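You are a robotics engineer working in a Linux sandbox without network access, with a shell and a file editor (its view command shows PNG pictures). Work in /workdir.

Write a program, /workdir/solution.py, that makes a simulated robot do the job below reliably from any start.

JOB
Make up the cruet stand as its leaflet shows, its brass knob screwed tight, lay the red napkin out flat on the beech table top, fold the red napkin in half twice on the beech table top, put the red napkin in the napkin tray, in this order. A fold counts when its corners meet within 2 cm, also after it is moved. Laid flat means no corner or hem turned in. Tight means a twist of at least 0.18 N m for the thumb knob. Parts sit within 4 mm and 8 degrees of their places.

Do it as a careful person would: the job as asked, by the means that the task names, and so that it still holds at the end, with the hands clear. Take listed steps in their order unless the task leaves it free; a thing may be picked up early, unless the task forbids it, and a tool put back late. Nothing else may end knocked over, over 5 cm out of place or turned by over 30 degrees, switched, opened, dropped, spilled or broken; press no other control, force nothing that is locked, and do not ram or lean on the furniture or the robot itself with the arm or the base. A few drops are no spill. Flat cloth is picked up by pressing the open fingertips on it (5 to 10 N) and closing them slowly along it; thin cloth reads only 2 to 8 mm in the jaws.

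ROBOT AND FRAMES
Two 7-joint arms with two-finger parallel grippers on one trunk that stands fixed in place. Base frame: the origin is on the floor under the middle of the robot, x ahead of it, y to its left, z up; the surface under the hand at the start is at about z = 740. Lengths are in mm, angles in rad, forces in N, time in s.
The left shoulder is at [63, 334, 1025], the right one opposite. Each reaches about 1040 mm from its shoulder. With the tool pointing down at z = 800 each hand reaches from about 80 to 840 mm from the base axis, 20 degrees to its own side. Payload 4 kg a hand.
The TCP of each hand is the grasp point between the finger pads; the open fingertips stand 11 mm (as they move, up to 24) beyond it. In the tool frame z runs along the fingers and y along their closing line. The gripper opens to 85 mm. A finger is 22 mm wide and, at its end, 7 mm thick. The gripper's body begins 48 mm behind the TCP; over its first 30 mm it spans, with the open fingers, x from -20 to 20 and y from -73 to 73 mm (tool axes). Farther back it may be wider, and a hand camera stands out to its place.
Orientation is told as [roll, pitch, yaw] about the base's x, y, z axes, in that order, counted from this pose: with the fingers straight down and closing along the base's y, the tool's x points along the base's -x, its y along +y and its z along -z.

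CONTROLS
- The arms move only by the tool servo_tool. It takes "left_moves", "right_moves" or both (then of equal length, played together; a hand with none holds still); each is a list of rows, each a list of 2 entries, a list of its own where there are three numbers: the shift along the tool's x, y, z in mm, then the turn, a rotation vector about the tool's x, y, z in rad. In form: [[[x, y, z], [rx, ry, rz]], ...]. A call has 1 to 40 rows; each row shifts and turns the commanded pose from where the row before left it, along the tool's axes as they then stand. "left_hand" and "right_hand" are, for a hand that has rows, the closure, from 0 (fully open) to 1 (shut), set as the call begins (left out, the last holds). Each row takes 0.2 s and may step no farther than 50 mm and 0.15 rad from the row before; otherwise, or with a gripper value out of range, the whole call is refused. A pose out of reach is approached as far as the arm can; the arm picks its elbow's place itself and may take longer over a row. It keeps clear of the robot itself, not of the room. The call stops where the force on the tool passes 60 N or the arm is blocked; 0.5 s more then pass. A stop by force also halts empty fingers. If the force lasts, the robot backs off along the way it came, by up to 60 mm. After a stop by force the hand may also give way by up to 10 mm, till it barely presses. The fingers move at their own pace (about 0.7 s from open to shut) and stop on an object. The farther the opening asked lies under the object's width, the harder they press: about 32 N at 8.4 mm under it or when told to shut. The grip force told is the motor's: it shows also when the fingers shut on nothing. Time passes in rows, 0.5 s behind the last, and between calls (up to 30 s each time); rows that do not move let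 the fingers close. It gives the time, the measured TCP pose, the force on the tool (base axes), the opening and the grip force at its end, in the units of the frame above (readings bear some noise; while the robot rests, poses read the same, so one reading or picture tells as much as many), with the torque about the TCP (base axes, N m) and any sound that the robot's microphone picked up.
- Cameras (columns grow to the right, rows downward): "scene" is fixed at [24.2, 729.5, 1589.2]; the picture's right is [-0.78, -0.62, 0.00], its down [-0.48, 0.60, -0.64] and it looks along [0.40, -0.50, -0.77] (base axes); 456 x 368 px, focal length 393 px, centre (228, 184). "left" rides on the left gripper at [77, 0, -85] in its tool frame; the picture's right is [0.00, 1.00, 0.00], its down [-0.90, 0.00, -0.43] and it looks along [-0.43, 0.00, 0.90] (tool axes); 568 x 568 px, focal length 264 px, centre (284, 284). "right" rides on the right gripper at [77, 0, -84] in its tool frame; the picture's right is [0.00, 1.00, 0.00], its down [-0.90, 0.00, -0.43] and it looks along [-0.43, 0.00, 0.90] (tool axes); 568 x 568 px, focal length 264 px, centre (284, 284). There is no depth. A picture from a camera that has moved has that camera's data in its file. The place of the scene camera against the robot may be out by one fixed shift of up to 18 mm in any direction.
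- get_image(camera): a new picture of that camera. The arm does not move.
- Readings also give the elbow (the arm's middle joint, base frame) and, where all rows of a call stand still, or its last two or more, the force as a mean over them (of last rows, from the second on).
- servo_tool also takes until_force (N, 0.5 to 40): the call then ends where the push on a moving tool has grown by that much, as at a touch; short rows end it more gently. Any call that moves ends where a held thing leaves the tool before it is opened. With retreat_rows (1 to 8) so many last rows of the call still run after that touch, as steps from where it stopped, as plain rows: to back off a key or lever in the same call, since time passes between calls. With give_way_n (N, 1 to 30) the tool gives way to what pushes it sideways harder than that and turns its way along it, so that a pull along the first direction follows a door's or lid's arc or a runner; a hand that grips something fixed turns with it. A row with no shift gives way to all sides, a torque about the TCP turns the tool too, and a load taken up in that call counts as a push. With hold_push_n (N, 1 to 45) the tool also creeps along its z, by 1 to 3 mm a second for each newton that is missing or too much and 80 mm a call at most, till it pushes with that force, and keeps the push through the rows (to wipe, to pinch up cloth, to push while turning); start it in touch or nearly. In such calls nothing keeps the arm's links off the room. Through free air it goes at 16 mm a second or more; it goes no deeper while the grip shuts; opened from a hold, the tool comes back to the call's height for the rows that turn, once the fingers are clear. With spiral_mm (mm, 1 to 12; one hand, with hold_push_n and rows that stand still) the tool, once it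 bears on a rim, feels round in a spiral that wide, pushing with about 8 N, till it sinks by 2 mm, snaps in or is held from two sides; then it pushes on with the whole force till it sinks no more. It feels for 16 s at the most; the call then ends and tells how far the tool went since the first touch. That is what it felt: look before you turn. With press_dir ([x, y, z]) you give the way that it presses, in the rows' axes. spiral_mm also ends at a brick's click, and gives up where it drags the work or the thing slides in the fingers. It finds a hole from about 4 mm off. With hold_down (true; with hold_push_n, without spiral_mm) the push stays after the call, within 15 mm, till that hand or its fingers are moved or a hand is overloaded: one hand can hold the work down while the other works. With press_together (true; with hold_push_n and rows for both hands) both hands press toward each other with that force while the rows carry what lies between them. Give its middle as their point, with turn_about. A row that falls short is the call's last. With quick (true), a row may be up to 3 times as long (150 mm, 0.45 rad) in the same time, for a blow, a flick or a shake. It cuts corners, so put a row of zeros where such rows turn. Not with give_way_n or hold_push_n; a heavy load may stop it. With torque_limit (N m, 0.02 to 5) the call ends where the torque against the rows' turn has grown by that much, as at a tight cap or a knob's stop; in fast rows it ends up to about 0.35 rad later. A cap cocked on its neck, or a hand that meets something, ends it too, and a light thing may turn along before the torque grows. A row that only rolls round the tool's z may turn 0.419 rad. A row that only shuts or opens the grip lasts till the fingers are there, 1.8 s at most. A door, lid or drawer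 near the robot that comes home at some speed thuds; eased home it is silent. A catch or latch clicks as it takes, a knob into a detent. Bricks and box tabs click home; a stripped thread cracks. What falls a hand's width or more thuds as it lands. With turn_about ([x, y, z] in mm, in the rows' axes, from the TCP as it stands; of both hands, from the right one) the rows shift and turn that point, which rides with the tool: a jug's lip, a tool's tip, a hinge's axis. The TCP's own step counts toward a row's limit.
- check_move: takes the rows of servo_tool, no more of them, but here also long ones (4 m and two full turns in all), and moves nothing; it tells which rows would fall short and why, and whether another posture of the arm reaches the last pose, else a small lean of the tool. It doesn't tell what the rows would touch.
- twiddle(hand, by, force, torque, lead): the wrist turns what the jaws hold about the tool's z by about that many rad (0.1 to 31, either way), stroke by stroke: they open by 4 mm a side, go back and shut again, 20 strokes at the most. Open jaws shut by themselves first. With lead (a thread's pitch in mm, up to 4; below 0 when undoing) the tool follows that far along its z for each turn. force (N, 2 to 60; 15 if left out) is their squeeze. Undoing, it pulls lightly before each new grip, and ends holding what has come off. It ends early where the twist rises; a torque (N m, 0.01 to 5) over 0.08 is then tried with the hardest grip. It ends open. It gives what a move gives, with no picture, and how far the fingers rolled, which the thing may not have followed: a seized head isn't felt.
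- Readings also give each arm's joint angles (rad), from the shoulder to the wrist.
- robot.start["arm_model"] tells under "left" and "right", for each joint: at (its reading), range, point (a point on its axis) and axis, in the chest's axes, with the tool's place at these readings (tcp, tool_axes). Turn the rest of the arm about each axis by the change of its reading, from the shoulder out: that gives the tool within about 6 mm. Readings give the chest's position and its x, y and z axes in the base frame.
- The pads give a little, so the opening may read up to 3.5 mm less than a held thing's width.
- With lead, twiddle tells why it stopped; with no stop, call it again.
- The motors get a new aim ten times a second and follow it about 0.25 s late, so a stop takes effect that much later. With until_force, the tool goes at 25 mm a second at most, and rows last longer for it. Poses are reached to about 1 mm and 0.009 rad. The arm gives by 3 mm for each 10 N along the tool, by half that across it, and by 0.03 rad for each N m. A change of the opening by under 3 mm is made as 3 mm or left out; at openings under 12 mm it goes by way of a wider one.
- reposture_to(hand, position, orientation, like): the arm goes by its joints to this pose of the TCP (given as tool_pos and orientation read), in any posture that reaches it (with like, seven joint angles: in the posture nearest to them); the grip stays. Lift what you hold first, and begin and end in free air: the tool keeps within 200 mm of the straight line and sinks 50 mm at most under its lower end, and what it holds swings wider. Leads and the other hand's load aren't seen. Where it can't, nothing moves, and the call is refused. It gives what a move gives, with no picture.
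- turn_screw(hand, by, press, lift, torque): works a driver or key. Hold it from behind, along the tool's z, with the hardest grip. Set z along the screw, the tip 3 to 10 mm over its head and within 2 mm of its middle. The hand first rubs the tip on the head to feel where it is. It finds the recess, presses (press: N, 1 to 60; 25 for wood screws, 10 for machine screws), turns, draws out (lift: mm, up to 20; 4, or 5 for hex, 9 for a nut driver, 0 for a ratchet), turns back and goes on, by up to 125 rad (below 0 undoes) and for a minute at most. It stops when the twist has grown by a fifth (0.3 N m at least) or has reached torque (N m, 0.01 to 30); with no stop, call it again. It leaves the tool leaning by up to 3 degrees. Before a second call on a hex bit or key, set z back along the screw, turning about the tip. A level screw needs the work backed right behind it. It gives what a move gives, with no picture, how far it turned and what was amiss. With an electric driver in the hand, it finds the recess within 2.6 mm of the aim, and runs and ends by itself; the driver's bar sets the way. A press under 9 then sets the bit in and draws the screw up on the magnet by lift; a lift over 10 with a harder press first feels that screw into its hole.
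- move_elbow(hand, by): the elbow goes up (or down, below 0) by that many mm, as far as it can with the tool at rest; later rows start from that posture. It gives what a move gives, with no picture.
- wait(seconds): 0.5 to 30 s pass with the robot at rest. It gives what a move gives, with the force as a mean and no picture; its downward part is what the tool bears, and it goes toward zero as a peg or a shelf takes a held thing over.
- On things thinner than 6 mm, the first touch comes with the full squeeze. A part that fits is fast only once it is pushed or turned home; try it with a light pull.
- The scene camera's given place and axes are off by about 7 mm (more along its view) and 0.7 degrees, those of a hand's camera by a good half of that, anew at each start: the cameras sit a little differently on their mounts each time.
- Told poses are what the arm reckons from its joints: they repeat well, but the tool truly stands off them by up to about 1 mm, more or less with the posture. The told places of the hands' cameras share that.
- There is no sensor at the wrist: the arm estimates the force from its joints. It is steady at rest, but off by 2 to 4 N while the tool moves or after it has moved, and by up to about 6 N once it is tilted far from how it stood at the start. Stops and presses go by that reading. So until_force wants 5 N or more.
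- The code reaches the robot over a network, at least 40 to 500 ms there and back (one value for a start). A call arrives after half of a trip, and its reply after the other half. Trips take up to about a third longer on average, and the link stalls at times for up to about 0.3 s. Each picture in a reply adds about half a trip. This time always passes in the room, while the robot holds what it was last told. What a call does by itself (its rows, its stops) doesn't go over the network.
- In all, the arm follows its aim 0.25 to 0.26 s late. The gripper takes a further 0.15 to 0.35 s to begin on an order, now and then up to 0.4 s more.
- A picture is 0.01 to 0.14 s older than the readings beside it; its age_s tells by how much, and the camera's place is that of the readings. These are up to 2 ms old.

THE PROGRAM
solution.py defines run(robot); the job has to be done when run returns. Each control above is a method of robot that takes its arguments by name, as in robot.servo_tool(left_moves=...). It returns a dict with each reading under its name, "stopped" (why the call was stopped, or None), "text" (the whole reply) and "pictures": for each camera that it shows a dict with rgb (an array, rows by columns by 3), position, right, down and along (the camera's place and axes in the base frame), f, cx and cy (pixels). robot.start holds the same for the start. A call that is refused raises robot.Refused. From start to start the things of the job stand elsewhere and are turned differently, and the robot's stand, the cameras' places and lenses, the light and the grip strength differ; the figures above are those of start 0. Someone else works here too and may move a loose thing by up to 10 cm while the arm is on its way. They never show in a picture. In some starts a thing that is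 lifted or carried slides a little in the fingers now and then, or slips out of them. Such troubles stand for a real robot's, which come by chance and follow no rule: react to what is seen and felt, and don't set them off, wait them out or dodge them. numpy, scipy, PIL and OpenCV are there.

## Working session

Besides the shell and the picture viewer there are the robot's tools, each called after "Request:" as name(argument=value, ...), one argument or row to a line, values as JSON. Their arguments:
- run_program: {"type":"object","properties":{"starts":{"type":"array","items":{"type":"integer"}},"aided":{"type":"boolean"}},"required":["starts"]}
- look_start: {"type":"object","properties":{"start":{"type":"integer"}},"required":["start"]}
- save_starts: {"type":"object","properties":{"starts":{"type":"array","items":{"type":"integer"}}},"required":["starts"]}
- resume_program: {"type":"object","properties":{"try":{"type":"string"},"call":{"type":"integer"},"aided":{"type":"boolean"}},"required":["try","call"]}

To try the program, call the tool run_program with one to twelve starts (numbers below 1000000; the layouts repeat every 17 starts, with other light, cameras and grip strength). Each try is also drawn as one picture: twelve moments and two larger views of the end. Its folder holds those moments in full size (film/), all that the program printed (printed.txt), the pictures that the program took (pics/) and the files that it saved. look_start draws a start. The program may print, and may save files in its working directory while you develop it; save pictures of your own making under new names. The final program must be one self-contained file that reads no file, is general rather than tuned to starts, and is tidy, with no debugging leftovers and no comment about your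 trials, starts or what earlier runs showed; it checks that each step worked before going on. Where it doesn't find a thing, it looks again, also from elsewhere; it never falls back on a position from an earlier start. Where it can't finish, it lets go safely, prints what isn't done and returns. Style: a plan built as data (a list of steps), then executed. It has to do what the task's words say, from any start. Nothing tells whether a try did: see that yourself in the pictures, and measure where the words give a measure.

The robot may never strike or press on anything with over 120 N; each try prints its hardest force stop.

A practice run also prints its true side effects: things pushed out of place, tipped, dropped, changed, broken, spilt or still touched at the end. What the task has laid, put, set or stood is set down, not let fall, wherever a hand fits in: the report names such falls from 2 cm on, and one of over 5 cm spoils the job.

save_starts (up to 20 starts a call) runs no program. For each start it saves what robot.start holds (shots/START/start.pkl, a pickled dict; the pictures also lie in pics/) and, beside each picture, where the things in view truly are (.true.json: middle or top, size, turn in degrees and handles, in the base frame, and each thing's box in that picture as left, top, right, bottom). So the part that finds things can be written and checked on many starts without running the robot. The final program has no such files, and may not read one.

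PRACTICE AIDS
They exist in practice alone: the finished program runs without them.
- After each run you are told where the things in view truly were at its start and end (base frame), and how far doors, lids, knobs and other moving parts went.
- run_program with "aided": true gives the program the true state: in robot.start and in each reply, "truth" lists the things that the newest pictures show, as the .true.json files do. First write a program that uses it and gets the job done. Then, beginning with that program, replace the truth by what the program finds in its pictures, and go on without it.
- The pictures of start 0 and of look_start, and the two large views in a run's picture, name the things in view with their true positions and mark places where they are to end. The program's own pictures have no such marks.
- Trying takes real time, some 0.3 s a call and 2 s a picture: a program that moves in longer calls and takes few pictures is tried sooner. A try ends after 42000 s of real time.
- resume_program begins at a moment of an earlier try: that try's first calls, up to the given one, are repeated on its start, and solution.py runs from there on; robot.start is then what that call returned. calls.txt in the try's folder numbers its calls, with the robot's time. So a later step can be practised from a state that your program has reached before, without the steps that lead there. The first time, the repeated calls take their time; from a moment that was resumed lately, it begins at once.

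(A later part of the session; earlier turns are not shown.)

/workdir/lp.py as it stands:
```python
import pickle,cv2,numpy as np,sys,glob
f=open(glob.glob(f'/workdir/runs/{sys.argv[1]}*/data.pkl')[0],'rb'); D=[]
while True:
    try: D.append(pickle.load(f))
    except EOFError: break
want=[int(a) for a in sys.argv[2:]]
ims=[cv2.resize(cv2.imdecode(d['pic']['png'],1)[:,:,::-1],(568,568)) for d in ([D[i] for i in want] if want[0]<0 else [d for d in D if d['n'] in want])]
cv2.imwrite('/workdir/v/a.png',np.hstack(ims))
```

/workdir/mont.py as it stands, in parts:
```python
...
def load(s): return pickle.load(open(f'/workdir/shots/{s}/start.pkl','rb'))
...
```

```bash
cd /workdir && cat src/e_cruet.py
```

```text
# ---------------------------------------------------------------- making up the cruet stand

PAD = 12.0
YAWS = np.radians(np.arange(0, 360, 7.5))
TIP_LEAN = np.radians(62)
THREAD_LEAD = 1.5
KNOB_TORQUES = (0.3, 0.3, 0.3, 0.24, 0.24, 0.22, 0.22)


class Cruet:
    """The left hand's work on the cruet stand."""

    hand = "left"

    def __init__(self, place):
        self.place, self.body = place, place.body
        self.stand, self.board, self.held = None, np.zeros((0, 3)), None
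        self.loose, self.fitted, self.mirages, self.surveys = {}, [], [], 0

    # ---- looking

    def survey(self):
        """Look over the left half of the table from four sides, each time from a little elsewhere."""
        place, eye = self.place, self.place.eyes[self.hand]
        aside = 45 * heading(2.4 * self.surveys) * min(self.surveys, 1)
        self.surveys += 1
        place.park("right")
        views = [place.view_from(self.hand, aside + [x, y, 1090], down(0, lean))
                 for x, y, lean in ((420, 470, 0), (420, 110, 0), (610, 110, 0.2), (610, 470, 0.2))]
        if self.stand is None:
            calibrate(eye, views)
            stand = find_stand(views)
            place.table = Table(views, stand)
            close = [place.view_from(self.hand, at(stand.middle - 20 * heading(yaw), 930), down(yaw))
                     for yaw in (0, 2.1, -2.1)]
            stand = read_wells(close, find_stand(close[-1:]))
            unmoved = [view for view in views + close if fit_stand([view], stand)[1] > 60]
            self.stand = refine_mount(eye, stand, views, unmoved)
        else:
            self.stand = find_stand(views, self.stand)
        self.loose = {}
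        for shape in SHAPES:
            part = None if shape in self.fitted else self.search(views, shape)
            if part:
                self.loose[shape] = part
        if POST in self.loose and self.loose[POST].foot[2] > BOARD_TOP - 4:
            self.board = fit_board(views, self.loose[POST])

    def search(self, views, shape, near=None):
        """Find a loose part on the table, else on the stand."""
        def allowed(points):
            fine = self.place.table.may_bear(points) & ((self.stand.outside_by(points) < 4) == on_stand)
            if near is not None:
                fine &= np.linalg.norm((points - near)[..., :2], axis=-1) < 140
            others = [part for part in self.loose.values() if part.shape is not shape] + self.fitted_parts()
            for other in others + [part for part in self.mirages if part.shape is shape]:
                for share in (-0.3, 0, 0.3):
                    along = other.middle + other.axis * share * other.shape.height
                    fine &= np.linalg.norm((points - along)[..., :2], axis=-1) > other.shape.radius + 6
            return fine

        for on_stand, grounds in ((False, [TABLE, BOARD_TOP] if shape is POST else [TABLE]),
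                                  (True, [STAND_TOP, WELL_FLOOR])):
            part = find_part(views, shape, allowed, grounds)
            if part or near is not None and self.stand.outside_by(near) > 30:
                return part
        return None

    def views_around(self, point, height):
        """Three pictures of a place: from either side, and last from over it."""
        return [self.place.view_from(self.hand, at(point + offset, height), TOOL_DOWN)
                for offset in ([10, -75, 0], [10, 75, 0], [0, 0, 0])]

    def examine(self, shape):
        """Find a loose part and take a close look at it."""
        for _ in range(5):
            if shape not in self.loose:
                self.survey()
            rough = self.loose.pop(shape, None)
            if rough is None:
                continue
            views = self.views_around(rough.middle, CLEAR + 14)
            found = self.search(views, shape, near=rough.middle)
            if found and apart(found.middle, rough.middle) < 30:
                part = study_part(views, found)
                if shape is KNOB and part.toppled and not part.inverted and part.axis @ rough.axis < 0:
                    part = Part(shape, part.middle, -part.swing, part.score)
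                if part.score > 0.35 and min(part.shows_in([view]) for view in views) > 0.1:
                    self.loose[shape] = part
                    return part
                self.mirages.append(found)
            elif found:
                self.loose[shape] = found
        self.mirages = []
        raise Failed(f"the {shape.name} was not found")

    def home(self, shape):
        """A part as it sits when it is fitted."""
        if shape in BOTTLES:
            return Part(shape, self.stand.seat(shape.tint) + UP * shape.height / 2)
        return Part(shape, self.stand.middle + UP * (shape.height / 2 + (POST.height if shape is KNOB else 0)))

    def fitted_parts(self):
        return [self.home(shape) for shape in self.fitted]

    def look_at_stand(self):
        views = self.views_around(self.stand.middle - [25, 0, 0], 950)
        try:
            self.stand = find_stand(views, self.stand)
        except Failed:
            self.survey()
            views = self.views_around(self.stand.middle - [25, 0, 0], 950)
            self.stand = find_stand(views, self.stand)
        return views

    def is_home(self, views, shape):
        home = self.home(shape)
        part = fit_outline(views, home, np.eye(3), [1, 1, 3, FIXED, FIXED], (5, 3, 2))
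        return part.score + 0.4 * part.shows_in(views) > 0.48 and np.linalg.norm(part.middle - home.middle) < 5

    # ---- choosing poses

    def obstacles(self, without):
        parts = [part for part in (*self.loose.values(), *self.fitted_parts()) if part.shape is not without]
        return np.vstack([self.stand.cloud(), self.board, self.place.table.leaflet_cloud()]
                         + [part.cloud() for part in parts])

    def rate(self, poses, opening, cloud):
        """How good these poses are for the hand, by room around it, reach and wrist; below 0 is no good."""
        arm, worth, wrist = self.body.arms[self.hand], [], []
        for index, (position, axes) in enumerate(poses):
            near = cloud[np.linalg.norm(cloud - position, axis=1) < 330]
            room = clearance(position, axes, opening, near) if len(near) else np.inf
            if room < 1.5 or arm.stretch(position, axes) > 0.99:
                return -1.0
            joints, miss = self.body.foresee(self.hand, poses[:index + 1])
            worth.append(20 + min(room, 12) - min(miss, 30) - 30 * max(abs(joints[5]) - 1.85, 0))
            wrist.append(joints[6])
        winding = abs(wrap((max(wrist) + min(wrist)) / 2)) + np.ptp(wrist) / 2
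        return min(worth) - 30 * max(winding - 2.6, 0)

    def grip_pose(self, part, axes):
        """The pose that has a part's gripping place between the pads, with the fingers off the ground."""
        shape = part.shape
        height = shape.height - shape.grip_height if part.inverted else shape.grip_height
        position = part.foot + part.axis * height - PAD * axes[:, 2]
        ground = max(part.middle[2] - shape.half_height(part.tilt), TABLE)
        return at(position, max(position[2], ground + 2.5 + droop(axes, 2 * shape.radius))), axes

    def grip_from_above(self, part, leans=(0.0,), rises=(0.0,)):
        outward = bearing(part.middle - self.body.arms[self.hand].shoulder)
        lying = 0.3 < part.tilt < 2.8
        yaws = bearing(part.axis) + np.add.outer([0, np.pi], [-0.2, 0, 0.2]).ravel() if lying else YAWS
        cloud, opening = self.obstacles(part.shape), 2 * part.shape.radius + 18
        for lean, rise in itertools.product(leans, rises):
            options = [self.grip_pose(part.moved(UP * rise, np.eye(3)), down(yaw, lean, outward)) for yaw in yaws]
            rated = [(self.rate([pose], opening, cloud) + np.cos(yaw) - 40 * abs(pose[1][2, 1]) * (not lying)
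                      - 10 * abs(pose[1][:, 1] @ part.axis) * lying, pose) for yaw, pose in zip(yaws, options)]
            worth, pose = max(rated, key=lambda option: option[0])
            if worth > 5:
                return pose
        return None

    def tipping(self, part, way, cloud):
        """The worth, the grip and the last pose for tipping a part so that its end along `way` comes down."""
        shape = part.shape
        grip = self.grip_pose(part, down(way + np.pi, TIP_LEAN, way))
        swing = turn(np.cross(UP, heading(way)) * np.pi / 2)
        after = (grip[0] + UP * max(shape.grip_height - shape.radius, 3), swing @ grip[1])
        return self.rate([grip, after], 2 * shape.radius + 18, cloud), grip, after

    def tipping_ways(self, spot):
        """The headings in which the arm can tip a thing: about at right angles to its reach."""
        return bearing(spot - self.body.arms[self.hand].shoulder) + np.array([-1.2, -0.8, -1.6, 1.2, 0.8, 1.6])

    def best_tipping(self, part):
        """Hover over a part ready to tip it where it lies; None if the arm can't do that there."""
        ways = self.tipping_ways(part.middle) if part.inverted else [bearing(-part.axis)]
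        cloud = self.obstacles(part.shape)
        options = sorted((self.tipping(part, way, cloud) for way in ways), key=lambda option: -option[0])
        for worth, grip, after in options[:2]:
            if worth > 25:
                self.hover(part, grip, then=[after])
                if self.body.reaches(self.hand, [grip, (grip[0] + 60 * UP, grip[1]), (grip[0] + 60 * UP, after[1]), after]):
                    return grip, after
        return None

    def free_spots(self, cloud, here):
        """Other places on the table with much room around them, at an easy reach; the best first."""
        table = self.place.table
        spots = mesh(np.arange(table.front + 90, table.leaflet_foot - 80, 20),
                     np.arange(table.left - 520, table.left - 60, 20), TABLE).reshape(-1, 3)
        room = np.linalg.norm(spots[:, None, :2] - cloud[None, ::3, :2], axis=2).min(1)
        reach = np.linalg.norm((spots - self.body.arms[self.hand].shoulder)[:, :2], axis=1)
        chosen = [here]
        for index in np.argsort(np.maximum(np.abs(reach - 510) - 60, 0) - np.minimum(room, 110)):
            if len(chosen) < 50 and room[index] > 35 and all(apart(spots[index], other) > 35 for other in chosen):
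                chosen.append(spots[index])
        if len(chosen) == 1:
            raise Failed("there is no free spot on the table")
        return chosen[1:]

    # ---- handling

    def in_hand(self):
        position, axes = self.body.pose(self.hand)
        return self.held.moved(position, axes)

    def hold(self, part):
        position, axes = self.body.pose(self.hand)
        self.held = part.moved(-axes.T @ position, axes.T)

    def check_width(self, shape):
        if not -8 < self.body.width(self.hand) - 2 * shape.radius < 9:
            raise Failed(f"the {shape.name} is not between the fingers")

    def hover(self, part, grip, then=()):
        self.place.travel(self.hand, *grip, CLEAR + droop(grip[1], 0), opening=2 * part.shape.radius + 18, then=then)

    def pick_up(self, part, grip):
        """Take a part that the hand hovers over."""
        body, place, hand, shape = self.body, self.place, self.hand, part.shape
        position, axes = grip
        place.lower(hand, position, axes)
        body.settle(hand, position, axes)
        views = [place.look(hand)]
        seen = fit_outline(views, part, np.eye(3), [3, 3, FIXED, FIXED, FIXED])
        sight = np.linspace(views[0].camera()[0], part.middle + 10 * UP, 30)
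        hidden = np.linalg.norm(self.obstacles(shape)[:, None] - sight[:-5], axis=2).min() < 8
        if hidden or apart(seen.middle, part.middle) < 2.5:
            seen = part
        if not hidden and (seen.shows_in(views) < 0.15 or apart(seen.middle, part.middle) > 6):
            raise Failed(f"the {shape.name} is no longer where it was")
        body.settle(hand, position + seen.middle - part.middle, axes)
        body.jaws(hand, 0)
        self.check_width(shape)
        del self.loose[shape]
        self.hold(seen)
        self.held = self.held.moved([0, -self.held.middle[1], 0], np.eye(3))
        body.shift(hand, 25 * UP, step=10)
        self.check_width(shape)

    def draw_in(self):
        """Bring a part that was taken near the table's edge farther in, as low as the things around it allow."""
        table, (position, axes) = self.place.table, self.body.aim[self.hand]
        inward = np.array([max(table.front + 120 - position[0], 0), min(table.left - 110 - position[1], 0), 0])
        cloud, load = self.obstacles(self.held.shape), self.held.cloud()[::4] @ axes.T
        for rise, swing in itertools.product(range(0, 100, 20), (0, 0.5, -0.5)) if np.linalg.norm(inward) > 20 else ():
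            way = np.linspace(0, 1, 9)[:, None] * (turn(UP * swing) @ inward) + position + rise * UP
            if all(clearance(point, axes, self.body.width(self.hand), cloud) > 6
                   and spatial.distance.cdist(load + point, cloud).min() > 10 for point in way):
                return self.body.play({self.hand: glide((position, axes), (way[0], axes), 3) + [(p, axes) for p in way[1:]]})

    def carry(self, position, axes):
        """Bring the held part over a position, above all else on the table."""
        if self.body.aim[self.hand][0][2] < CLEAR:
            self.draw_in()
        level = CLEAR + max(np.linalg.norm(self.held.cloud(), axis=1).max(), droop(axes, 0))
        self.place.travel(self.hand, position, axes, level)
        self.check_width(self.held.shape)

    def release(self):
        self.body.jaws(self.hand, 2 * self.held.shape.radius + 14)
        self.held = None
        position, axes = self.body.aim[self.hand]
        above = at(position, max(position[2] + 15, CLEAR + droop(axes, 0)))
        self.body.go(self.hand, above, self.body.leaning(self.hand, above, axes, 0.99), step=25)

    def touch_down(self, lowest, highest, force=6):
        """Lower the hand till the part bears, which it can between two heights of the TCP; gives the height."""
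        height = np.inf
        for _ in range(6):
            touched = self.body.go(self.hand, at(self.body.aim[self.hand][0], lowest), until_force=force)
            before, height = height, self.body.pose(self.hand)[0][2]
            if not touched or height < highest or before - height < 3:
                break
        return height

    def set_down(self, spot, axes):
        """Put the held part on the table at a spot, with the hand in these axes."""
        part = self.held.moved(np.zeros(3), axes)
        position = at(spot, TABLE + part.shape.half_height(part.tilt)) - part.middle
        self.place.lower(self.hand, at(position, min(position[2] + 45, self.body.aim[self.hand][0][2])), axes)
        self.touch_down(position[2] - 12, position[2] + 8)
        self.loose[part.shape] = self.in_hand()
        self.release()

    def put_aside(self):
        """Take the held part to a free spot; unless it is upright, to one where it can be tipped up."""
        part, axes = self.in_hand(), self.body.aim[self.hand][1]
        shape, cloud = part.shape, self.obstacles(part.shape)
        spots = self.free_spots(cloud, part.middle)
        spot = spots[0]
        if part.toppled:
            def worth(option):
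                ways = option[1] + np.array([-0.08, 0.08])
                poses = zip(*resting(shape, np.array([[*option[0][:2], way + np.pi] for way in ways]), TABLE, np.pi / 2))
                return min(round(self.tipping(Part(shape, *pose), way, cloud)[0]) for pose, way in zip(poses, ways))

            spot, way = max(((spot, way) for spot in spots for way in self.tipping_ways(spot)), key=worth)
            if not part.inverted:
                axes = turn(UP * (way - bearing(-part.axis))) @ axes
        self.carry(at(spot - axes @ self.held.middle, CLEAR), axes)
        self.set_down(spot, axes)

    def fetch(self, shape):
        """Get a part upright into the hand, first standing it up or bringing it in reach if need be."""
        for _ in range(7):
            part = self.examine(shape)
            upright = part.tilt < 0.1 and part.score > (0.7 if shape is KNOB else 0.45)
            grip = self.grip_from_above(part) if upright else None
            if grip:
                self.hover(part, grip)
                return self.pick_up(part, grip)
            tip = self.best_tipping(part) if part.toppled else None
            if tip:
                grip, (_, tipped) = tip
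                self.pick_up(part, grip)
                self.body.shift(self.hand, 35 * UP, step=15)
                try:
                    self.body.go(self.hand, self.body.aim[self.hand][0], tipped, swing=0.1)
                except OutOfReach:
                    tipped = grip[1]
                self.set_down(part.middle, tipped)
                continue
            grip = self.grip_from_above(part, leans=(0.0, 0.25, -0.2, 0.5, -0.4), rises=(0, 5, 10))
            if grip is None:
                raise Failed(f"there is no room for the fingers around the {shape.name}")
            self.hover(part, grip)
            self.pick_up(part, grip)
            self.put_aside()
        raise Failed(f"the {shape.name} would not stand upright")

    def pose_over(self, foot, axes):
        """The TCP position that puts the held part's foot at a point."""
        return foot - axes @ self.held.foot

    def present(self, shape, entry):
        """Bring the held part's foot just over the place where it goes in, at the height `entry`."""
        cloud, home = self.obstacles(shape), self.home(shape)
        inward = bearing(self.stand.middle - home.middle) if shape in BOTTLES else 0.0

        def worth(yaw):
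            poses = [(self.pose_over(at(home.foot, z), down(yaw)), down(yaw)) for z in (home.foot[2], entry + 10)]
            rating = self.rate(poses, 2 * shape.radius + 14, cloud[cloud[:, 2] > STAND_TOP])
            return rating + 4 * np.cos(yaw - inward) if rating > 0 else -9

        yaw = max(YAWS, key=worth)
        if worth(yaw) < 0:
            raise Failed(f"the hand has no way to the place of the {shape.name}")
        axes = down(yaw)
        self.carry(self.pose_over(home.foot, axes), axes)
        view = self.place.look(self.hand)
        self.stand = find_stand([view], self.stand)
        if apart(self.home(shape).middle, home.middle) > 8:
            return self.present(shape, entry)
        slid = max((self.in_hand().moved(-UP * by, np.eye(3)) for by in range(-2, 22, 2)),
                   key=lambda part: fit_outline([view], part, axes, [FIXED] * 5, (2,)).score)
        seen = fit_outline([view], slid, axes, [0.1, FIXED, 3, FIXED, FIXED], (3, 2))
        if seen.score < (0.33 if shape is KNOB else 0.25):
            raise Failed(f"the {shape.name} has turned in the fingers")
        self.hold(seen)
        position = self.pose_over(at(self.home(shape).foot, entry + 6), axes)
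        self.place.lower(self.hand, position, axes)
        self.body.settle(self.hand, position, axes)
        return position[2] - 6

    def insert(self, shape, entry):
        """Lower the held part into its place, feeling for the opening if it meets the rim."""
        rim = self.present(shape, entry)
        seated = rim - entry + self.home(shape).foot[2]
        height = self.touch_down(seated - 8, rim + 4)
        if height > seated + 3:
            self.body.play({self.hand: [self.body.aim[self.hand]] * 2}, hold_push_n=8, spiral_mm=5)
            height = self.touch_down(seated - 8, seated + 4, force=9)
        if height > seated + 22:
            raise Failed(f"the {shape.name} does not go home")

    # ---- steps

    def fit(self, shape):
        """Put the post over the rod, or a bottle into the well of its colour."""
        if shape not in self.loose and self.is_home(self.look_at_stand(), shape):
            return self.fitted.append(shape)
        self.fetch(shape)
        self.insert(shape, STAND_TOP if shape in BOTTLES else ROD_TOP)
        self.release()
        if not self.is_home(self.look_at_stand(), shape):
            raise Failed(f"the {shape.name} does not sit in its place")
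        self.fitted.append(shape)

    def knob_height(self):
        """How far the knob stands over its seat, or None if it isn't on the rod."""
        views, home = self.look_at_stand(), self.home(KNOB)
        rough = max((home.moved(UP * rise, np.eye(3)) for rise in range(0, 15, 2)),
                    key=lambda part: part.shows_in(views, alone=True))
        part = fit_outline(views, rough, np.eye(3), [2, 2, 4, FIXED, FIXED], (4, 3, 2))
        on_rod = part.shows_in(views) > 0.3 and apart(part.middle, home.middle) < 4
        return part.middle[2] - home.middle[2] if on_rod else None

    def twist_knob(self, by, torque=KNOB_TORQUES[0]):
        """Turn the knob on; tells whether it came tight."""
        reply = self.body.call("twiddle", hand=self.hand, by=by, lead=THREAD_LEAD, torque=torque)
        self.body.aim[self.hand] = self.body.pose(self.hand)
        return "torque asked for" in (reply["stopped"] or "")

    def start_knob(self):
        if KNOB not in self.loose and self.knob_height() is not None:
            return
        self.fetch(KNOB)
        rim = self.pose_over(at(self.stand.middle, ROD_TOP), TOOL_DOWN)[2]
        self.present(KNOB, ROD_TOP)
        if self.touch_down(rim - 8, rim + 4, force=5) < rim - 6:
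            raise Failed("the knob missed the rod")
        self.twist_knob(9)
        self.release()
        if self.knob_height() is None:
            raise Failed("the knob did not take the thread")

    def tighten_knob(self):
        rise = self.knob_height()
        if rise is None:
            self.start_knob()
            rise = self.knob_height() or 0.0
        position = self.home(KNOB).middle + UP * (rise + PAD + 1)
        self.place.travel(self.hand, position, TOOL_DOWN, ROD_TOP + 55, opening=44)
        self.place.lower(self.hand, position, TOOL_DOWN)
        self.body.settle(self.hand, position, TOOL_DOWN)
        tight = any(self.twist_knob(31, torque) for torque in KNOB_TORQUES[0 if rise > 2 else 2:])
        self.body.shift(self.hand, 45 * UP, step=20)
        rise = self.knob_height()
        if not tight or rise is None or rise > 3.5:
            raise Failed("the knob is not screwed down tight")
        self.fitted = [shape for shape in self.fitted if shape is not KNOB] + [KNOB]

    def move_stand(self, spot):
        """Carry the stand by its top to a spot, just off the table."""
        body, place, hand = self.body, self.place, self.hand
        top, width = (self.home(KNOB).middle, 2 * KNOB.radius) if KNOB in self.fitted else (at(self.stand.middle, ROD_TOP - 3), 8)
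        way = at(spot, 0) - at(top, 0)
        yaw = bearing(top + way / 2 - body.arms[hand].shoulder)
        axes = min((body.leaning(hand, end + 50 * UP, down(yaw)) for end in (top, top + way)), key=lambda r: -r[2, 2])
        position = top - PAD * axes[:, 2] + UP * 11 * abs(axes[2, 0])
        place.travel(hand, position, axes, ROD_TOP + 55, opening=44)
        place.lower(hand, position, axes)
        body.jaws(hand, 0)
        if abs(body.width(hand) - width) > 7:
            raise Failed("the cruet stand is not between the fingers")
        body.shift(hand, 11 * UP, step=4)
        body.shift(hand, way, step=10)
        body.go(hand, position + way, step=4)
        body.jaws(hand, 44)
        body.shift(hand, 45 * UP, step=20)
        self.stand = Stand(top + way, self.stand.angle, self.stand.tints)
        self.look_at_stand()

    def stand_spots(self):
        """Places on the beech top to which the stand can be carried straight, past all that lies about."""
        table, here = self.place.table, self.stand.middle
        spots = mesh(np.arange(table.front + 100, table.leaflet_foot - 100, 10),
                     np.arange(table.left - 450, table.left - 95, 10), STAND_TOP).reshape(-1, 3)
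        cloud = np.vstack([self.board, table.leaflet_cloud()[:1]] + [part.cloud() for part in self.loose.values()])
        axes = turn(UP * (self.stand.angle - np.pi / 4))
        local, ways = (cloud[::2] - here) @ axes, (spots - here) @ axes
        least = np.minimum(np.abs(local[:, :2]).max(1) - 0.5, STAND_HALF + 10)
        free = [(np.abs(local - share * ways[:, None])[..., :2].max(2) > least).all(1) for share in np.linspace(0, 1, 16)]
        return spots[np.all(free, 0)]

    def bring_stand_in_reach(self):
        arm = self.body.arms[self.hand]

        def stretch(middle):
            return max(arm.stretch(at(middle + self.stand.well(index) - self.stand.middle, 860), TOOL_DOWN)
                       for index in range(4))

        if stretch(self.stand.middle) > 0.995:
            spots = [spot for spot in self.stand_spots() if stretch(spot) < 0.97]
            if spots:
                self.move_stand(min(spots, key=lambda spot: apart(spot, self.stand.middle)))

    def clear_stand_away(self):
        """Move the finished stand to the left, so that the middle of the table is free."""
        arm = self.body.arms[self.hand]
        spots = [spot for spot in self.stand_spots() if arm.stretch(at(spot, 930), TOOL_DOWN) < 0.97]
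        if spots:
            best = max(spots, key=lambda spot: spot[1] - 0.1 * apart(spot, self.stand.middle))
            if best[1] > self.stand.middle[1] + 25:
                self.move_stand(best)

    def check(self):
        """Make sure that all parts still sit in their places."""
        views = self.look_at_stand()
        for shape in BOTTLES:
            if not self.is_home(views, shape):
                self.fitted = [other for other in self.fitted if other is not shape]
                self.fit(shape)

    def let_go(self):
        """Set down what the hand still holds and draw it clear; what is known of the parts no longer counts."""
        body, hand = self.body, self.hand
        body.play({hand: [body.aim[hand]] * 3})
        if self.held is not None and body.width(hand) > 8:
            try:
                self.put_aside()
            except Failed:
                self.touch_down(TABLE + 20, TABLE + 30)
        self.held, self.loose = None, {}
        body.jaws(hand, max(body.width(hand) + 14, 44))
        self.place.withdraw(hand)
```

```bash
cd /workdir && grep -E "==|!!" runs/169_start97/log.txt | cut -c1-150; grep -E "twidd" runs/169_start97/log.txt | cut -c1-330; cat runs/169_start97/printed.txt | tail -8 | cut -c1-300; python3 - <<'EOF'
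import pickle
f=open('/workdir/runs/169_start97/data.pkl','rb'); last={}
while True:
    try: d=pickle.load(f)
    except EOFError: break
    for t in d['truth'] or []:
        if t['name'] in('cruet stand','sesame oil cruet','salt shaker','pepper shaker') and 'centre' in t:
            v=([round(x) for x in t['centre']],[t[k] for k in t if 'turn' in k] if 'stand' in t['name'] else '')
            if last.get(t['name'])!=v: print(d['n'],t['name'],v); last[t['name']]=v
EOF
```

```text
== STEP find the cruet stand and its parts 0
== STEP put the post over the rod 18
== STEP start the knob on the thread 52
== STEP screw the knob down 84
== STEP bring the wells within reach 106
== STEP put the rice vinegar cruet in its well 106
== STEP put the sesame oil cruet in its well 138
!! FAILED put the sesame oil cruet in its well 166 the sesame oil cruet does not sit in its place
== STEP put the sesame oil cruet in its well 170
!! FAILED put the sesame oil cruet in its well 226 the sesame oil cruet does not sit in its place
== STEP put the sesame oil cruet in its well 230
!! FAILED put the sesame oil cruet in its well 281 the sesame oil cruet does not sit in its place
>> == cruet done 3 real 13 min
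#76 181.3 twidd L0 [590.1, 252.0, 886.0] [-0.0, -0.01, 0.42] q[1.4, 0.5, 1.1, 2.2] F[0, 0, -1] w42.0 g0.1  [52s] {'fingers rolled': '9.006', 'strokes': '4'}
#97 259.6 twidd L0 [589.6, 251.7, 879.3] [0.0, 0.02, -0.35] q[1.4, 0.7, 1.2, 2.9] F[0, 1, 0] w42.0 g0.1  [72s] {'fingers rolled': '12.915', 'strokes': '5'}
#98 319.1 twidd L0 [589.4, 251.5, 877.3] [0.01, 0.01, -0.36] q[1.4, 0.7, 1.2, 2.9] F[0, 0, 0] w42.0 g0.0  [72s] {'fingers rolled': '12.566', 'strokes': '5'}
#99 392.6 twidd L0 [593.4, 251.5, 872.0] [0.0, -0.03, 2.42] q[1.4, 0.1, 1.1, 0.5] F[0, 0, 0] w42.0 g0.1 the twist at the wrist rose to the torque asked for [92s] {'fingers rolled': '9.669', 'strokes': '8'}
Trouble with 'put the sesame oil cruet in its well': the sesame oil cruet does not sit in its place
Trouble with 'put the sesame oil cruet in its well': the sesame oil cruet does not sit in its place
Trouble with 'put the sesame oil cruet in its well': the sesame oil cruet does not sit in its place
Not done: put the sesame oil cruet in its well; put the pepper shaker in its well; put the salt shaker in its well; make room on the beech top; make sure the knob is tight; check the cruet stand; find the tray and the basket
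4 cruet stand ([590, 252, 803], [])
4 salt shaker ([394, 246, 778], '')
4 pepper shaker ([336, 480, 778], '')
4 sesame oil cruet ([319, 317, 784], '')
102 cruet stand ([593, 252, 803], [])
156 sesame oil cruet ([645, 271, 936], '')
162 sesame oil cruet ([646, 271, 796], '')
215 sesame oil cruet ([645, 270, 935], '')
222 sesame oil cruet ([645, 271, 796], '')
268 sesame oil cruet ([645, 271, 937], '')
277 sesame oil cruet ([645, 271, 796], '')
```

```bash
cd /workdir && python3 - <<'EOF'
import pickle
f=open('/workdir/runs/169_start97/data.pkl','rb'); last={}
while True:
    try: d=pickle.load(f)
    except EOFError: break
    if d['n'] in (4,102,166): print(d['n'],[t for t in d['truth'] if t['name'] in('cruet stand','sesame oil cruet','rice vinegar cruet')])
EOF
python3 lp.py 169_start97 162 164 166; grep -n "class Part" -A95 src/c_things.py
```

```text
4 [{'name': 'cruet stand', 'centre': [590.0, 252.0, 803.0], 'size': [136.0, 136.0, 126.0], 'yaw': -155.0, 'tilt': 0, 'foot_top_z': [740.0, 866.0]}, {'name': 'sesame oil cruet', 'centre': [319.0, 317.0, 784.0], 'size': [36.0, 36.0, 88.0], 'yaw': 26.0, 'tilt': 0, 'foot_top_z': [740.0, 828.0]}, {'name': 'rice vinegar cruet', 'centre': [383.0, 64.0, 784.0], 'size': [36.0, 36.0, 88.0], 'yaw': -24.0, 'tilt': 0, 'foot_top_z': [740.0, 828.0]}]
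102 [{'name': 'cruet stand', 'centre': [593.0, 252.0, 803.0], 'size': [136.0, 136.0, 126.0], 'yaw': -25.0, 'tilt': 0, 'foot_top_z': [740.0, 866.0]}, {'name': 'sesame oil cruet', 'centre': [319.0, 317.0, 784.0], 'size': [36.0, 36.0, 88.0], 'yaw': 26.0, 'tilt': 0, 'foot_top_z': [740.0, 828.0]}, {'name': 'rice vinegar cruet', 'centre': [383.0, 64.0, 784.0], 'size': [36.0, 36.0, 88.0], 'yaw': -24.0, 'tilt': 0, 'foot_top_z': [740.0, 828.0]}]
166 [{'name': 'cruet stand', 'centre': [593.0, 252.0, 803.0], 'size': [136.0, 136.0, 126.0], 'yaw': -25.0, 'tilt': 0, 'foot_top_z': [740.0, 866.0]}, {'name': 'sesame oil cruet', 'centre': [646.0, 271.0, 796.0], 'size': [36.0, 36.0, 88.0], 'yaw': -146.0, 'tilt': 0, 'foot_top_z': [752.0, 840.0]}, {'name': 'rice vinegar cruet', 'centre': [613.0, 200.0, 796.0], 'size': [36.0, 36.0, 88.0], 'yaw': 89.0, 'tilt': 0, 'foot_top_z': [752.0, 840.0]}]
194:class Part:
195-    """A part where it was seen: its middle and the swing that takes the vertical into its axis."""
196-
197-    def __init__(self, shape, middle, swing=(0, 0, 0), score=1.0):
198-        self.shape, self.score = shape, score
199-        self.middle, self.swing = np.array(middle, float), np.array(swing, float)
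200-        self.axis = turn(self.swing) @ UP
201-        self.tilt = float(np.arccos(np.clip(self.axis[2], -1, 1)))
202-        self.toppled, self.inverted = self.tilt > 1.1, self.tilt > 2.3
203-        self.foot = self.middle - self.axis * shape.height / 2
204-
205-    def moved(self, shift, axes):
206-        """The same part, turned about the origin and then shifted."""
207-        return Part(self.shape, shift + axes @ self.middle, rotvec_of(axes @ turn(self.swing)), self.score)
208-
209-    def shows_in(self, views, alone=False):
210-        return float(self.shape.agreement(views, self.middle[None], self.swing[None], True, alone)[0])
211-
212-    def cloud(self):
213-        return self.middle + self.shape.skins[False][0] @ turn(self.swing).T
214-
215-
216-def climb(score, start, steps, rounds):
217-    """Pattern search for the best parameters; score takes many rows of them at once."""
218-    best, steps = np.array(start, float), np.array(steps, float)
219-    single = np.vstack([np.eye(len(best)), -np.eye(len(best))])
220-    pairs = [a + b for a, b in itertools.combinations(single, 2) if np.any(a + b)]
221-    ways = np.vstack([np.zeros(len(best)), single, *pairs])
222-    for _ in range(rounds):
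223-        for _ in range(6):
224-            scores = score(best + ways * steps)
225-            best = best + ways[scores.argmax()] * steps
226-            if scores.argmax() == 0:
227-                break
228-        steps /= 2
229-    return best, float(scores.max())
230-
231-
232-def resting(shape, poses, ground, tilt):
233-    """Middles and swings for rows of (x, y, heading), on level ground with the axis at this tilt."""
234-    middles = np.c_[poses[:, :2], np.full(len(poses), ground + shape.half_height(tilt))]
235-    angles = poses[:, -1] if 0 < tilt < np.pi else np.zeros(len(poses))
236-    return middles, tilt * np.c_[-np.sin(angles), np.cos(angles), 0 * angles]
237-
238-
239-def fit_resting(views, shape, near, ground, tilt, reach=16.0, fine=False):
240-    """The best pose of a part that stands or lies on level ground near a place."""
241-    lying = 0 < tilt < np.pi
242-    offsets = np.linspace(-reach, reach, 5)
243-    poses = np.array(list(itertools.product(near[0] + offsets, near[1] + offsets,
244-                                            np.arange(12) * np.pi / 6 if lying else [0])))
245-    start = poses[shape.agreement(views, *resting(shape, poses, ground, tilt)).argmax()]
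246-    count = 3 if lying else 2
247-    best, score = climb(lambda rows: shape.agreement(views, *resting(shape, rows, ground, tilt), fine),
248-                        start[:count], [reach / 4, reach / 4, 0.25][:count], 5 if fine else 3)
249-    middles, swings = resting(shape, best[None], ground, tilt)
250-    return Part(shape, middles[0], swings[0], score)
251-
252-
253-def fit_outline(views, part, frame, spread, reaches=(6, 3, 2)):
254-    """Lay a part's outline on the pictures' edges; `spread` is how far it may shift along and tip about `frame`."""
255-    axes, outlines = turn(part.swing), []
256-    for view in views:
257-        points, tangents = part.shape.outline((view.camera()[0] - part.middle) @ axes)
258-        shown = view.sees(part.middle + points @ axes.T) > 0.9
259-        outlines.append((view, points[shown] @ axes.T, tangents[shown] @ axes.T))
260-
261-    def contours(change):
262-        middle, tip = part.middle + frame @ change[:3], turn(frame[:, :2] @ change[3:])
263-        return [view.contour(middle + points @ tip.T, tangents @ tip.T, coloured=True)
264-                for view, points, tangents in outlines]
265-
266-    change, fitting = fit_edges(contours, np.zeros(5), np.array(spread, float), reaches)
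267-    share = fitting / max(sum(len(points) for _, points, _ in outlines), 20)
268-    swing = rotvec_of(turn(frame[:, :2] @ change[3:]) @ axes)
269-    return Part(part.shape, part.middle + frame @ change[:3], swing, share)
270-
271-
272-def find_part(views, shape, allowed, grounds, tilts=(0.0, np.pi / 2)):
273-    """Search the pictures for a part that stands or lies on one of these ground levels; None if it isn't there."""
274-    fits = []
275-    for tilt in tilts:
276-        for ground in grounds:
277-            spacing = shape.radius * (0.7 if tilt else 0.45)
278-            plane = mesh(np.arange(200, 1000, spacing), np.arange(-450, 900, spacing), ground + shape.half_height(tilt))
279-            shown = [view.tint_at(shape.tint, plane) for view in views]
280-            likely = ndimage.maximum_filter(np.max(shown, 0) > 0.3, 3) & allowed(plane)
281-            order = np.argsort(-ndimage.maximum_filter(np.sum(shown, 0), 3)[likely])[:500 if tilt else 4000]
282-            poses = np.array([(x, y, angle) for x, y, _ in plane[likely][order]
283-                              for angle in np.arange(10 if tilt else 1) * np.pi / 5]).reshape(-1, 3)
284-            scores = np.concatenate([[]] + [shape.agreement(views, *resting(shape, poses[n:n + 300], ground, tilt))
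285-                                            for n in range(0, len(poses), 300)])
286-            for _ in range(3 if len(poses) else 0):
287-                place = poses[scores.argmax(), :2]
288-                scores[np.linalg.norm(poses[:, :2] - place, axis=1) < 30] = -9
289-                part = fit_resting(views, shape, place, ground, tilt, reach=spacing)
```

View /workdir/v/a.png

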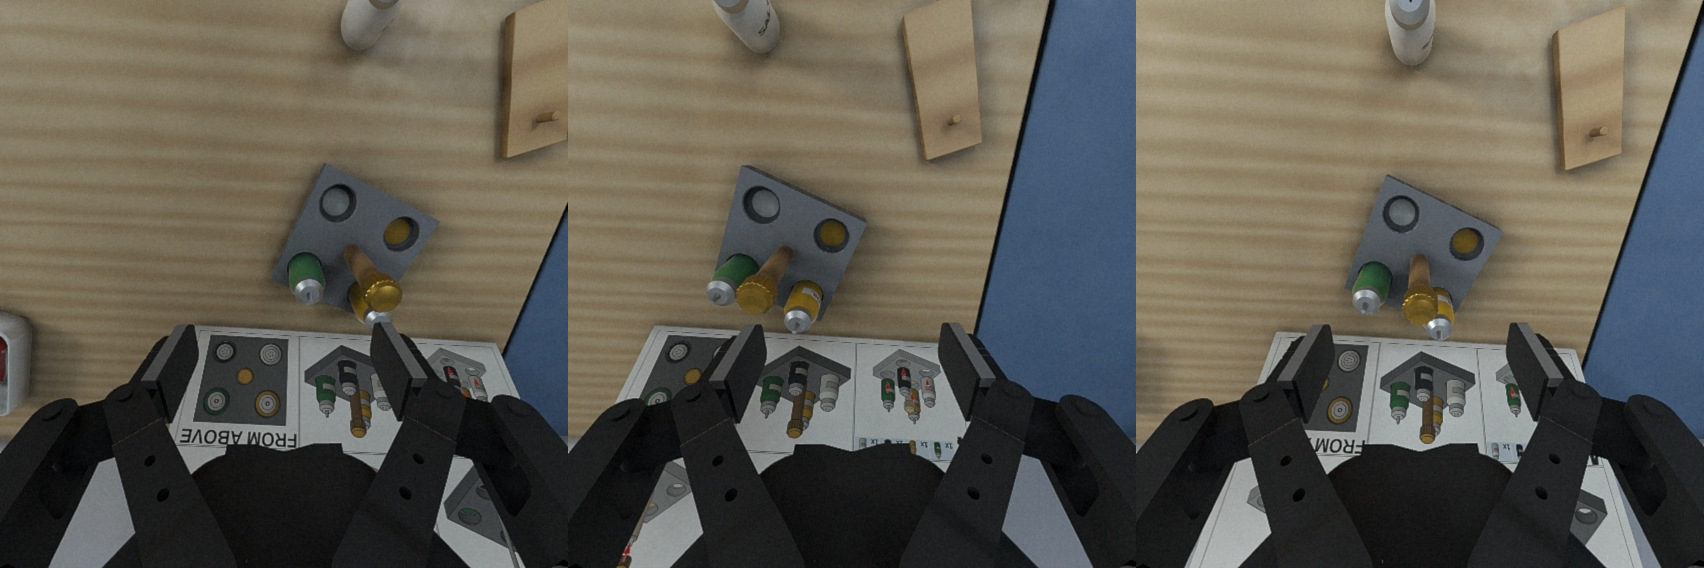

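```bash
cd /workdir && sed -n 1,100p src/c_things.py; python3 - <<'EOF'
import pickle,glob
for p in sorted(glob.glob('/workdir/runs/169_*/data.pkl')+glob.glob('/workdir/runs/158_*/data.pkl')):
    f=open(p,'rb'); out=[]; kn=None
    while True:
        try: d=pickle.load(f)
        except Exception: break
        for t in d['truth'] or []:
            if t['name']=='cruet stand' and 'yaw' in t and (not out or out[-1][1]!=t['yaw']): out.append((d['n'],t['yaw']))
            if t['name']=='thumb knob': kn=t
    print(p.split('/')[3],[(b[0],round((b[1]-a[1]+180)%360-180)) for a,b in zip(out,out[1:])])
print(kn)
EOF
```

```text
# ---------------------------------------------------------------- the stand and its parts

STAND_HALF, STAND_TOP, ROD_TOP = 68.0, TABLE + 26, TABLE + 126
WELL_RING, WELL_RADIUS, WELL_FLOOR = 55.0, 19.0, TABLE + 12
BOARD_TOP = TABLE + 12
FIXED = 1e-4


class Stand:
    """The cruet stand: its middle, the heading of its first well, and which tint each well has."""

    def __init__(self, middle, angle, tints=()):
        self.middle, self.angle, self.tints = at(middle, STAND_TOP), angle, tuple(tints)

    def well(self, index):
        return self.middle + WELL_RING * heading(self.angle + index * np.pi / 2)

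    def seat(self, tint):
        return at(self.well(self.tints.index(tint)), WELL_FLOOR)

    def outside_by(self, points):
        """How far points lie beyond the stand's square outline."""
        local = (points - self.middle) @ turn(UP * (self.angle - np.pi / 4))
        return np.abs(local[..., :2]).max(-1) - STAND_HALF

    def edges(self, view, mount=None, seen_as=None):
        """The rims of the wells, and those sides of the top that stand out against the table."""
        rims = np.vstack([self.well(index) + WELL_RADIUS * ring(28) for index in range(4)])
        contours = [view.contour(rims, np.cross(UP, np.tile(ring(28), (4, 1))), mount)]
        for side in (np.arange(4) + 0.5) * np.pi / 2:
            rough = seen_as or self
            if (view.told[0] - rough.middle) @ heading(rough.angle + side) < STAND_HALF - 10:
                outward, along = heading(self.angle + side), heading(self.angle + side + np.pi / 2)
                points = self.middle + STAND_HALF * outward + np.outer(np.linspace(-60, 60, 14), along)
                contours.append(view.contour(points, along, mount, coloured=True))
        return contours

    def cloud(self):
        top = mesh(*[np.linspace(-STAND_HALF, STAND_HALF, 18)] * 2, 0).reshape(-1, 3)
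        rod = np.outer(np.arange(0, ROD_TOP - STAND_TOP + 1, 5), UP)
        return self.middle + np.vstack([top @ turn(UP * (self.angle - np.pi / 4)).T, rod])


def fit_stand(views, stand, reaches=(5, 3, 2)):
    """The stand's pose from its edges, and how many of their points agree."""
    pose, fitting = fit_edges(lambda x: [edge for view in views for edge in Stand(x, x[2]).edges(view, None, stand)],
                              [*stand.middle[:2], stand.angle], np.array([20, 20, 0.3]), reaches)
    return Stand(pose, pose[2], stand.tints), fitting


def find_stand(views, last=None):
    """Search the pictures for the grey square with four wells; `last` tells which well is which."""
    xs, ys = np.arange(250, 1000, 2.5), np.arange(-300, 800, 2.5)
    plane = mesh(xs, ys, STAND_TOP)
    grey = np.maximum(mean_tint(views, "grey", plane), 0)
    ground = np.maximum(np.maximum(mean_tint(views, "beech", plane), mean_tint(views, "blue", plane)), 0)
    sign = (grey - ground).astype(np.float32)
    patch, tries = mesh(*[np.arange(-120, 121, 2.5)] * 2, STAND_TOP), []
    for angle in np.radians(np.arange(0, 90, 3)):
        model = Stand([0, 0], angle)
        beyond = model.outside_by(patch)
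        to_well = np.min([np.linalg.norm(patch - model.well(index), axis=2) for index in range(4)], 0)
        face, border = (beyond < 0) & (to_well > WELL_RADIUS), (beyond > 0) & (beyond < 16)
        inside = cv2.filter2D(sign, -1, face / face.sum(), borderType=cv2.BORDER_CONSTANT)
        around = cv2.filter2D(-sign, -1, border / border.sum(), borderType=cv2.BORDER_CONSTANT)
        score = np.sqrt(np.maximum(inside, 0) * np.maximum(around, 0))
        i, j = np.unravel_index(score.argmax(), score.shape)
        tries.append((score[i, j], (xs[i], ys[j]), angle))
    score, middle, angle = max(tries)
    if score < 0.2:
        raise Failed("the cruet stand was not found")
    guesses = [Stand(middle, angle)]
    if last is not None:
        guesses = [Stand(middle, last.angle + wrap(4 * (angle - last.angle)) / 4, last.tints), last]
    stand, fitting = max((fit_stand(views, guess) for guess in guesses), key=lambda fit: fit[1])
    if fitting < 35:
        raise Failed("the cruet stand does not show clearly")
    return stand


def read_wells(views, stand):
    """Tell from the wells' floors which bottle belongs where."""
    floors = [at(stand.well(index), WELL_FLOOR) + np.vstack([4 * ring(6), 9 * ring(12)]) for index in range(4)]
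    shows = {tint: [mean_tint(views, tint, floor).mean() for floor in floors] for tint in BOTTLES.values()}
    order = max(itertools.permutations(shows), key=lambda tints: sum(shows[t][i] for i, t in enumerate(tints)))
    if sum(shows[tint][index] > 0 for index, tint in enumerate(order)) < 3:
        raise Failed("the colours of the wells cannot be made out")
    return Stand(stand.middle, stand.angle, order)


def refine_mount(eye, stand, open_views, stand_views):
    """Fit the camera's mount to its fingertips and to the stand seen from several sides at once."""
    fingers = finger_contour(open_views)

    def contours(x):
        return [fingers(x[3:])] + [edge for view in stand_views for edge in Stand(x, x[2]).edges(view, x[3:], stand)]

    best, _ = fit_edges(contours, np.r_[stand.middle[:2], stand.angle, eye.mount], np.r_[20, 20, 0.3, MOUNT_SPREAD],
158_start78 []
158_start80 [(239, -10), (258, -1)]
158_start81 []
158_start82 [(77, -1), (235, 7)]
158_start83 [(103, -71)]
158_start84 [(105, -1)]
158_start85 [(99, -2), (242, -1)]
158_start86 [(91, -3)]
158_start87 [(95, -1)]
158_start88 [(237, -6)]
158_start89 [(20, 1)]
158_start90 [(102, -2), (256, 1)]
169_start100 [(239, 7)]
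169_start101 [(234, -1)]
169_start102 [(90, -1), (237, 1)]
169_start91 [(224, 8)]
169_start92 []
169_start93 [(254, 6)]
169_start94 [(268, -7)]
169_start95 []
169_start96 [(286, -1)]
169_start97 [(102, 130)]
169_start98 [(51, 1), (241, -1)]
169_start99 [(80, -1), (98, 1), (284, 5)]
{'name': 'thumb knob', 'centre': [672.0, 346.0, 865.0], 'size': [28.0, 28.0, 22.0], 'yaw': -26.0, 'tilt': 0, 'foot_top_z': [854.0, 876.0]}
```

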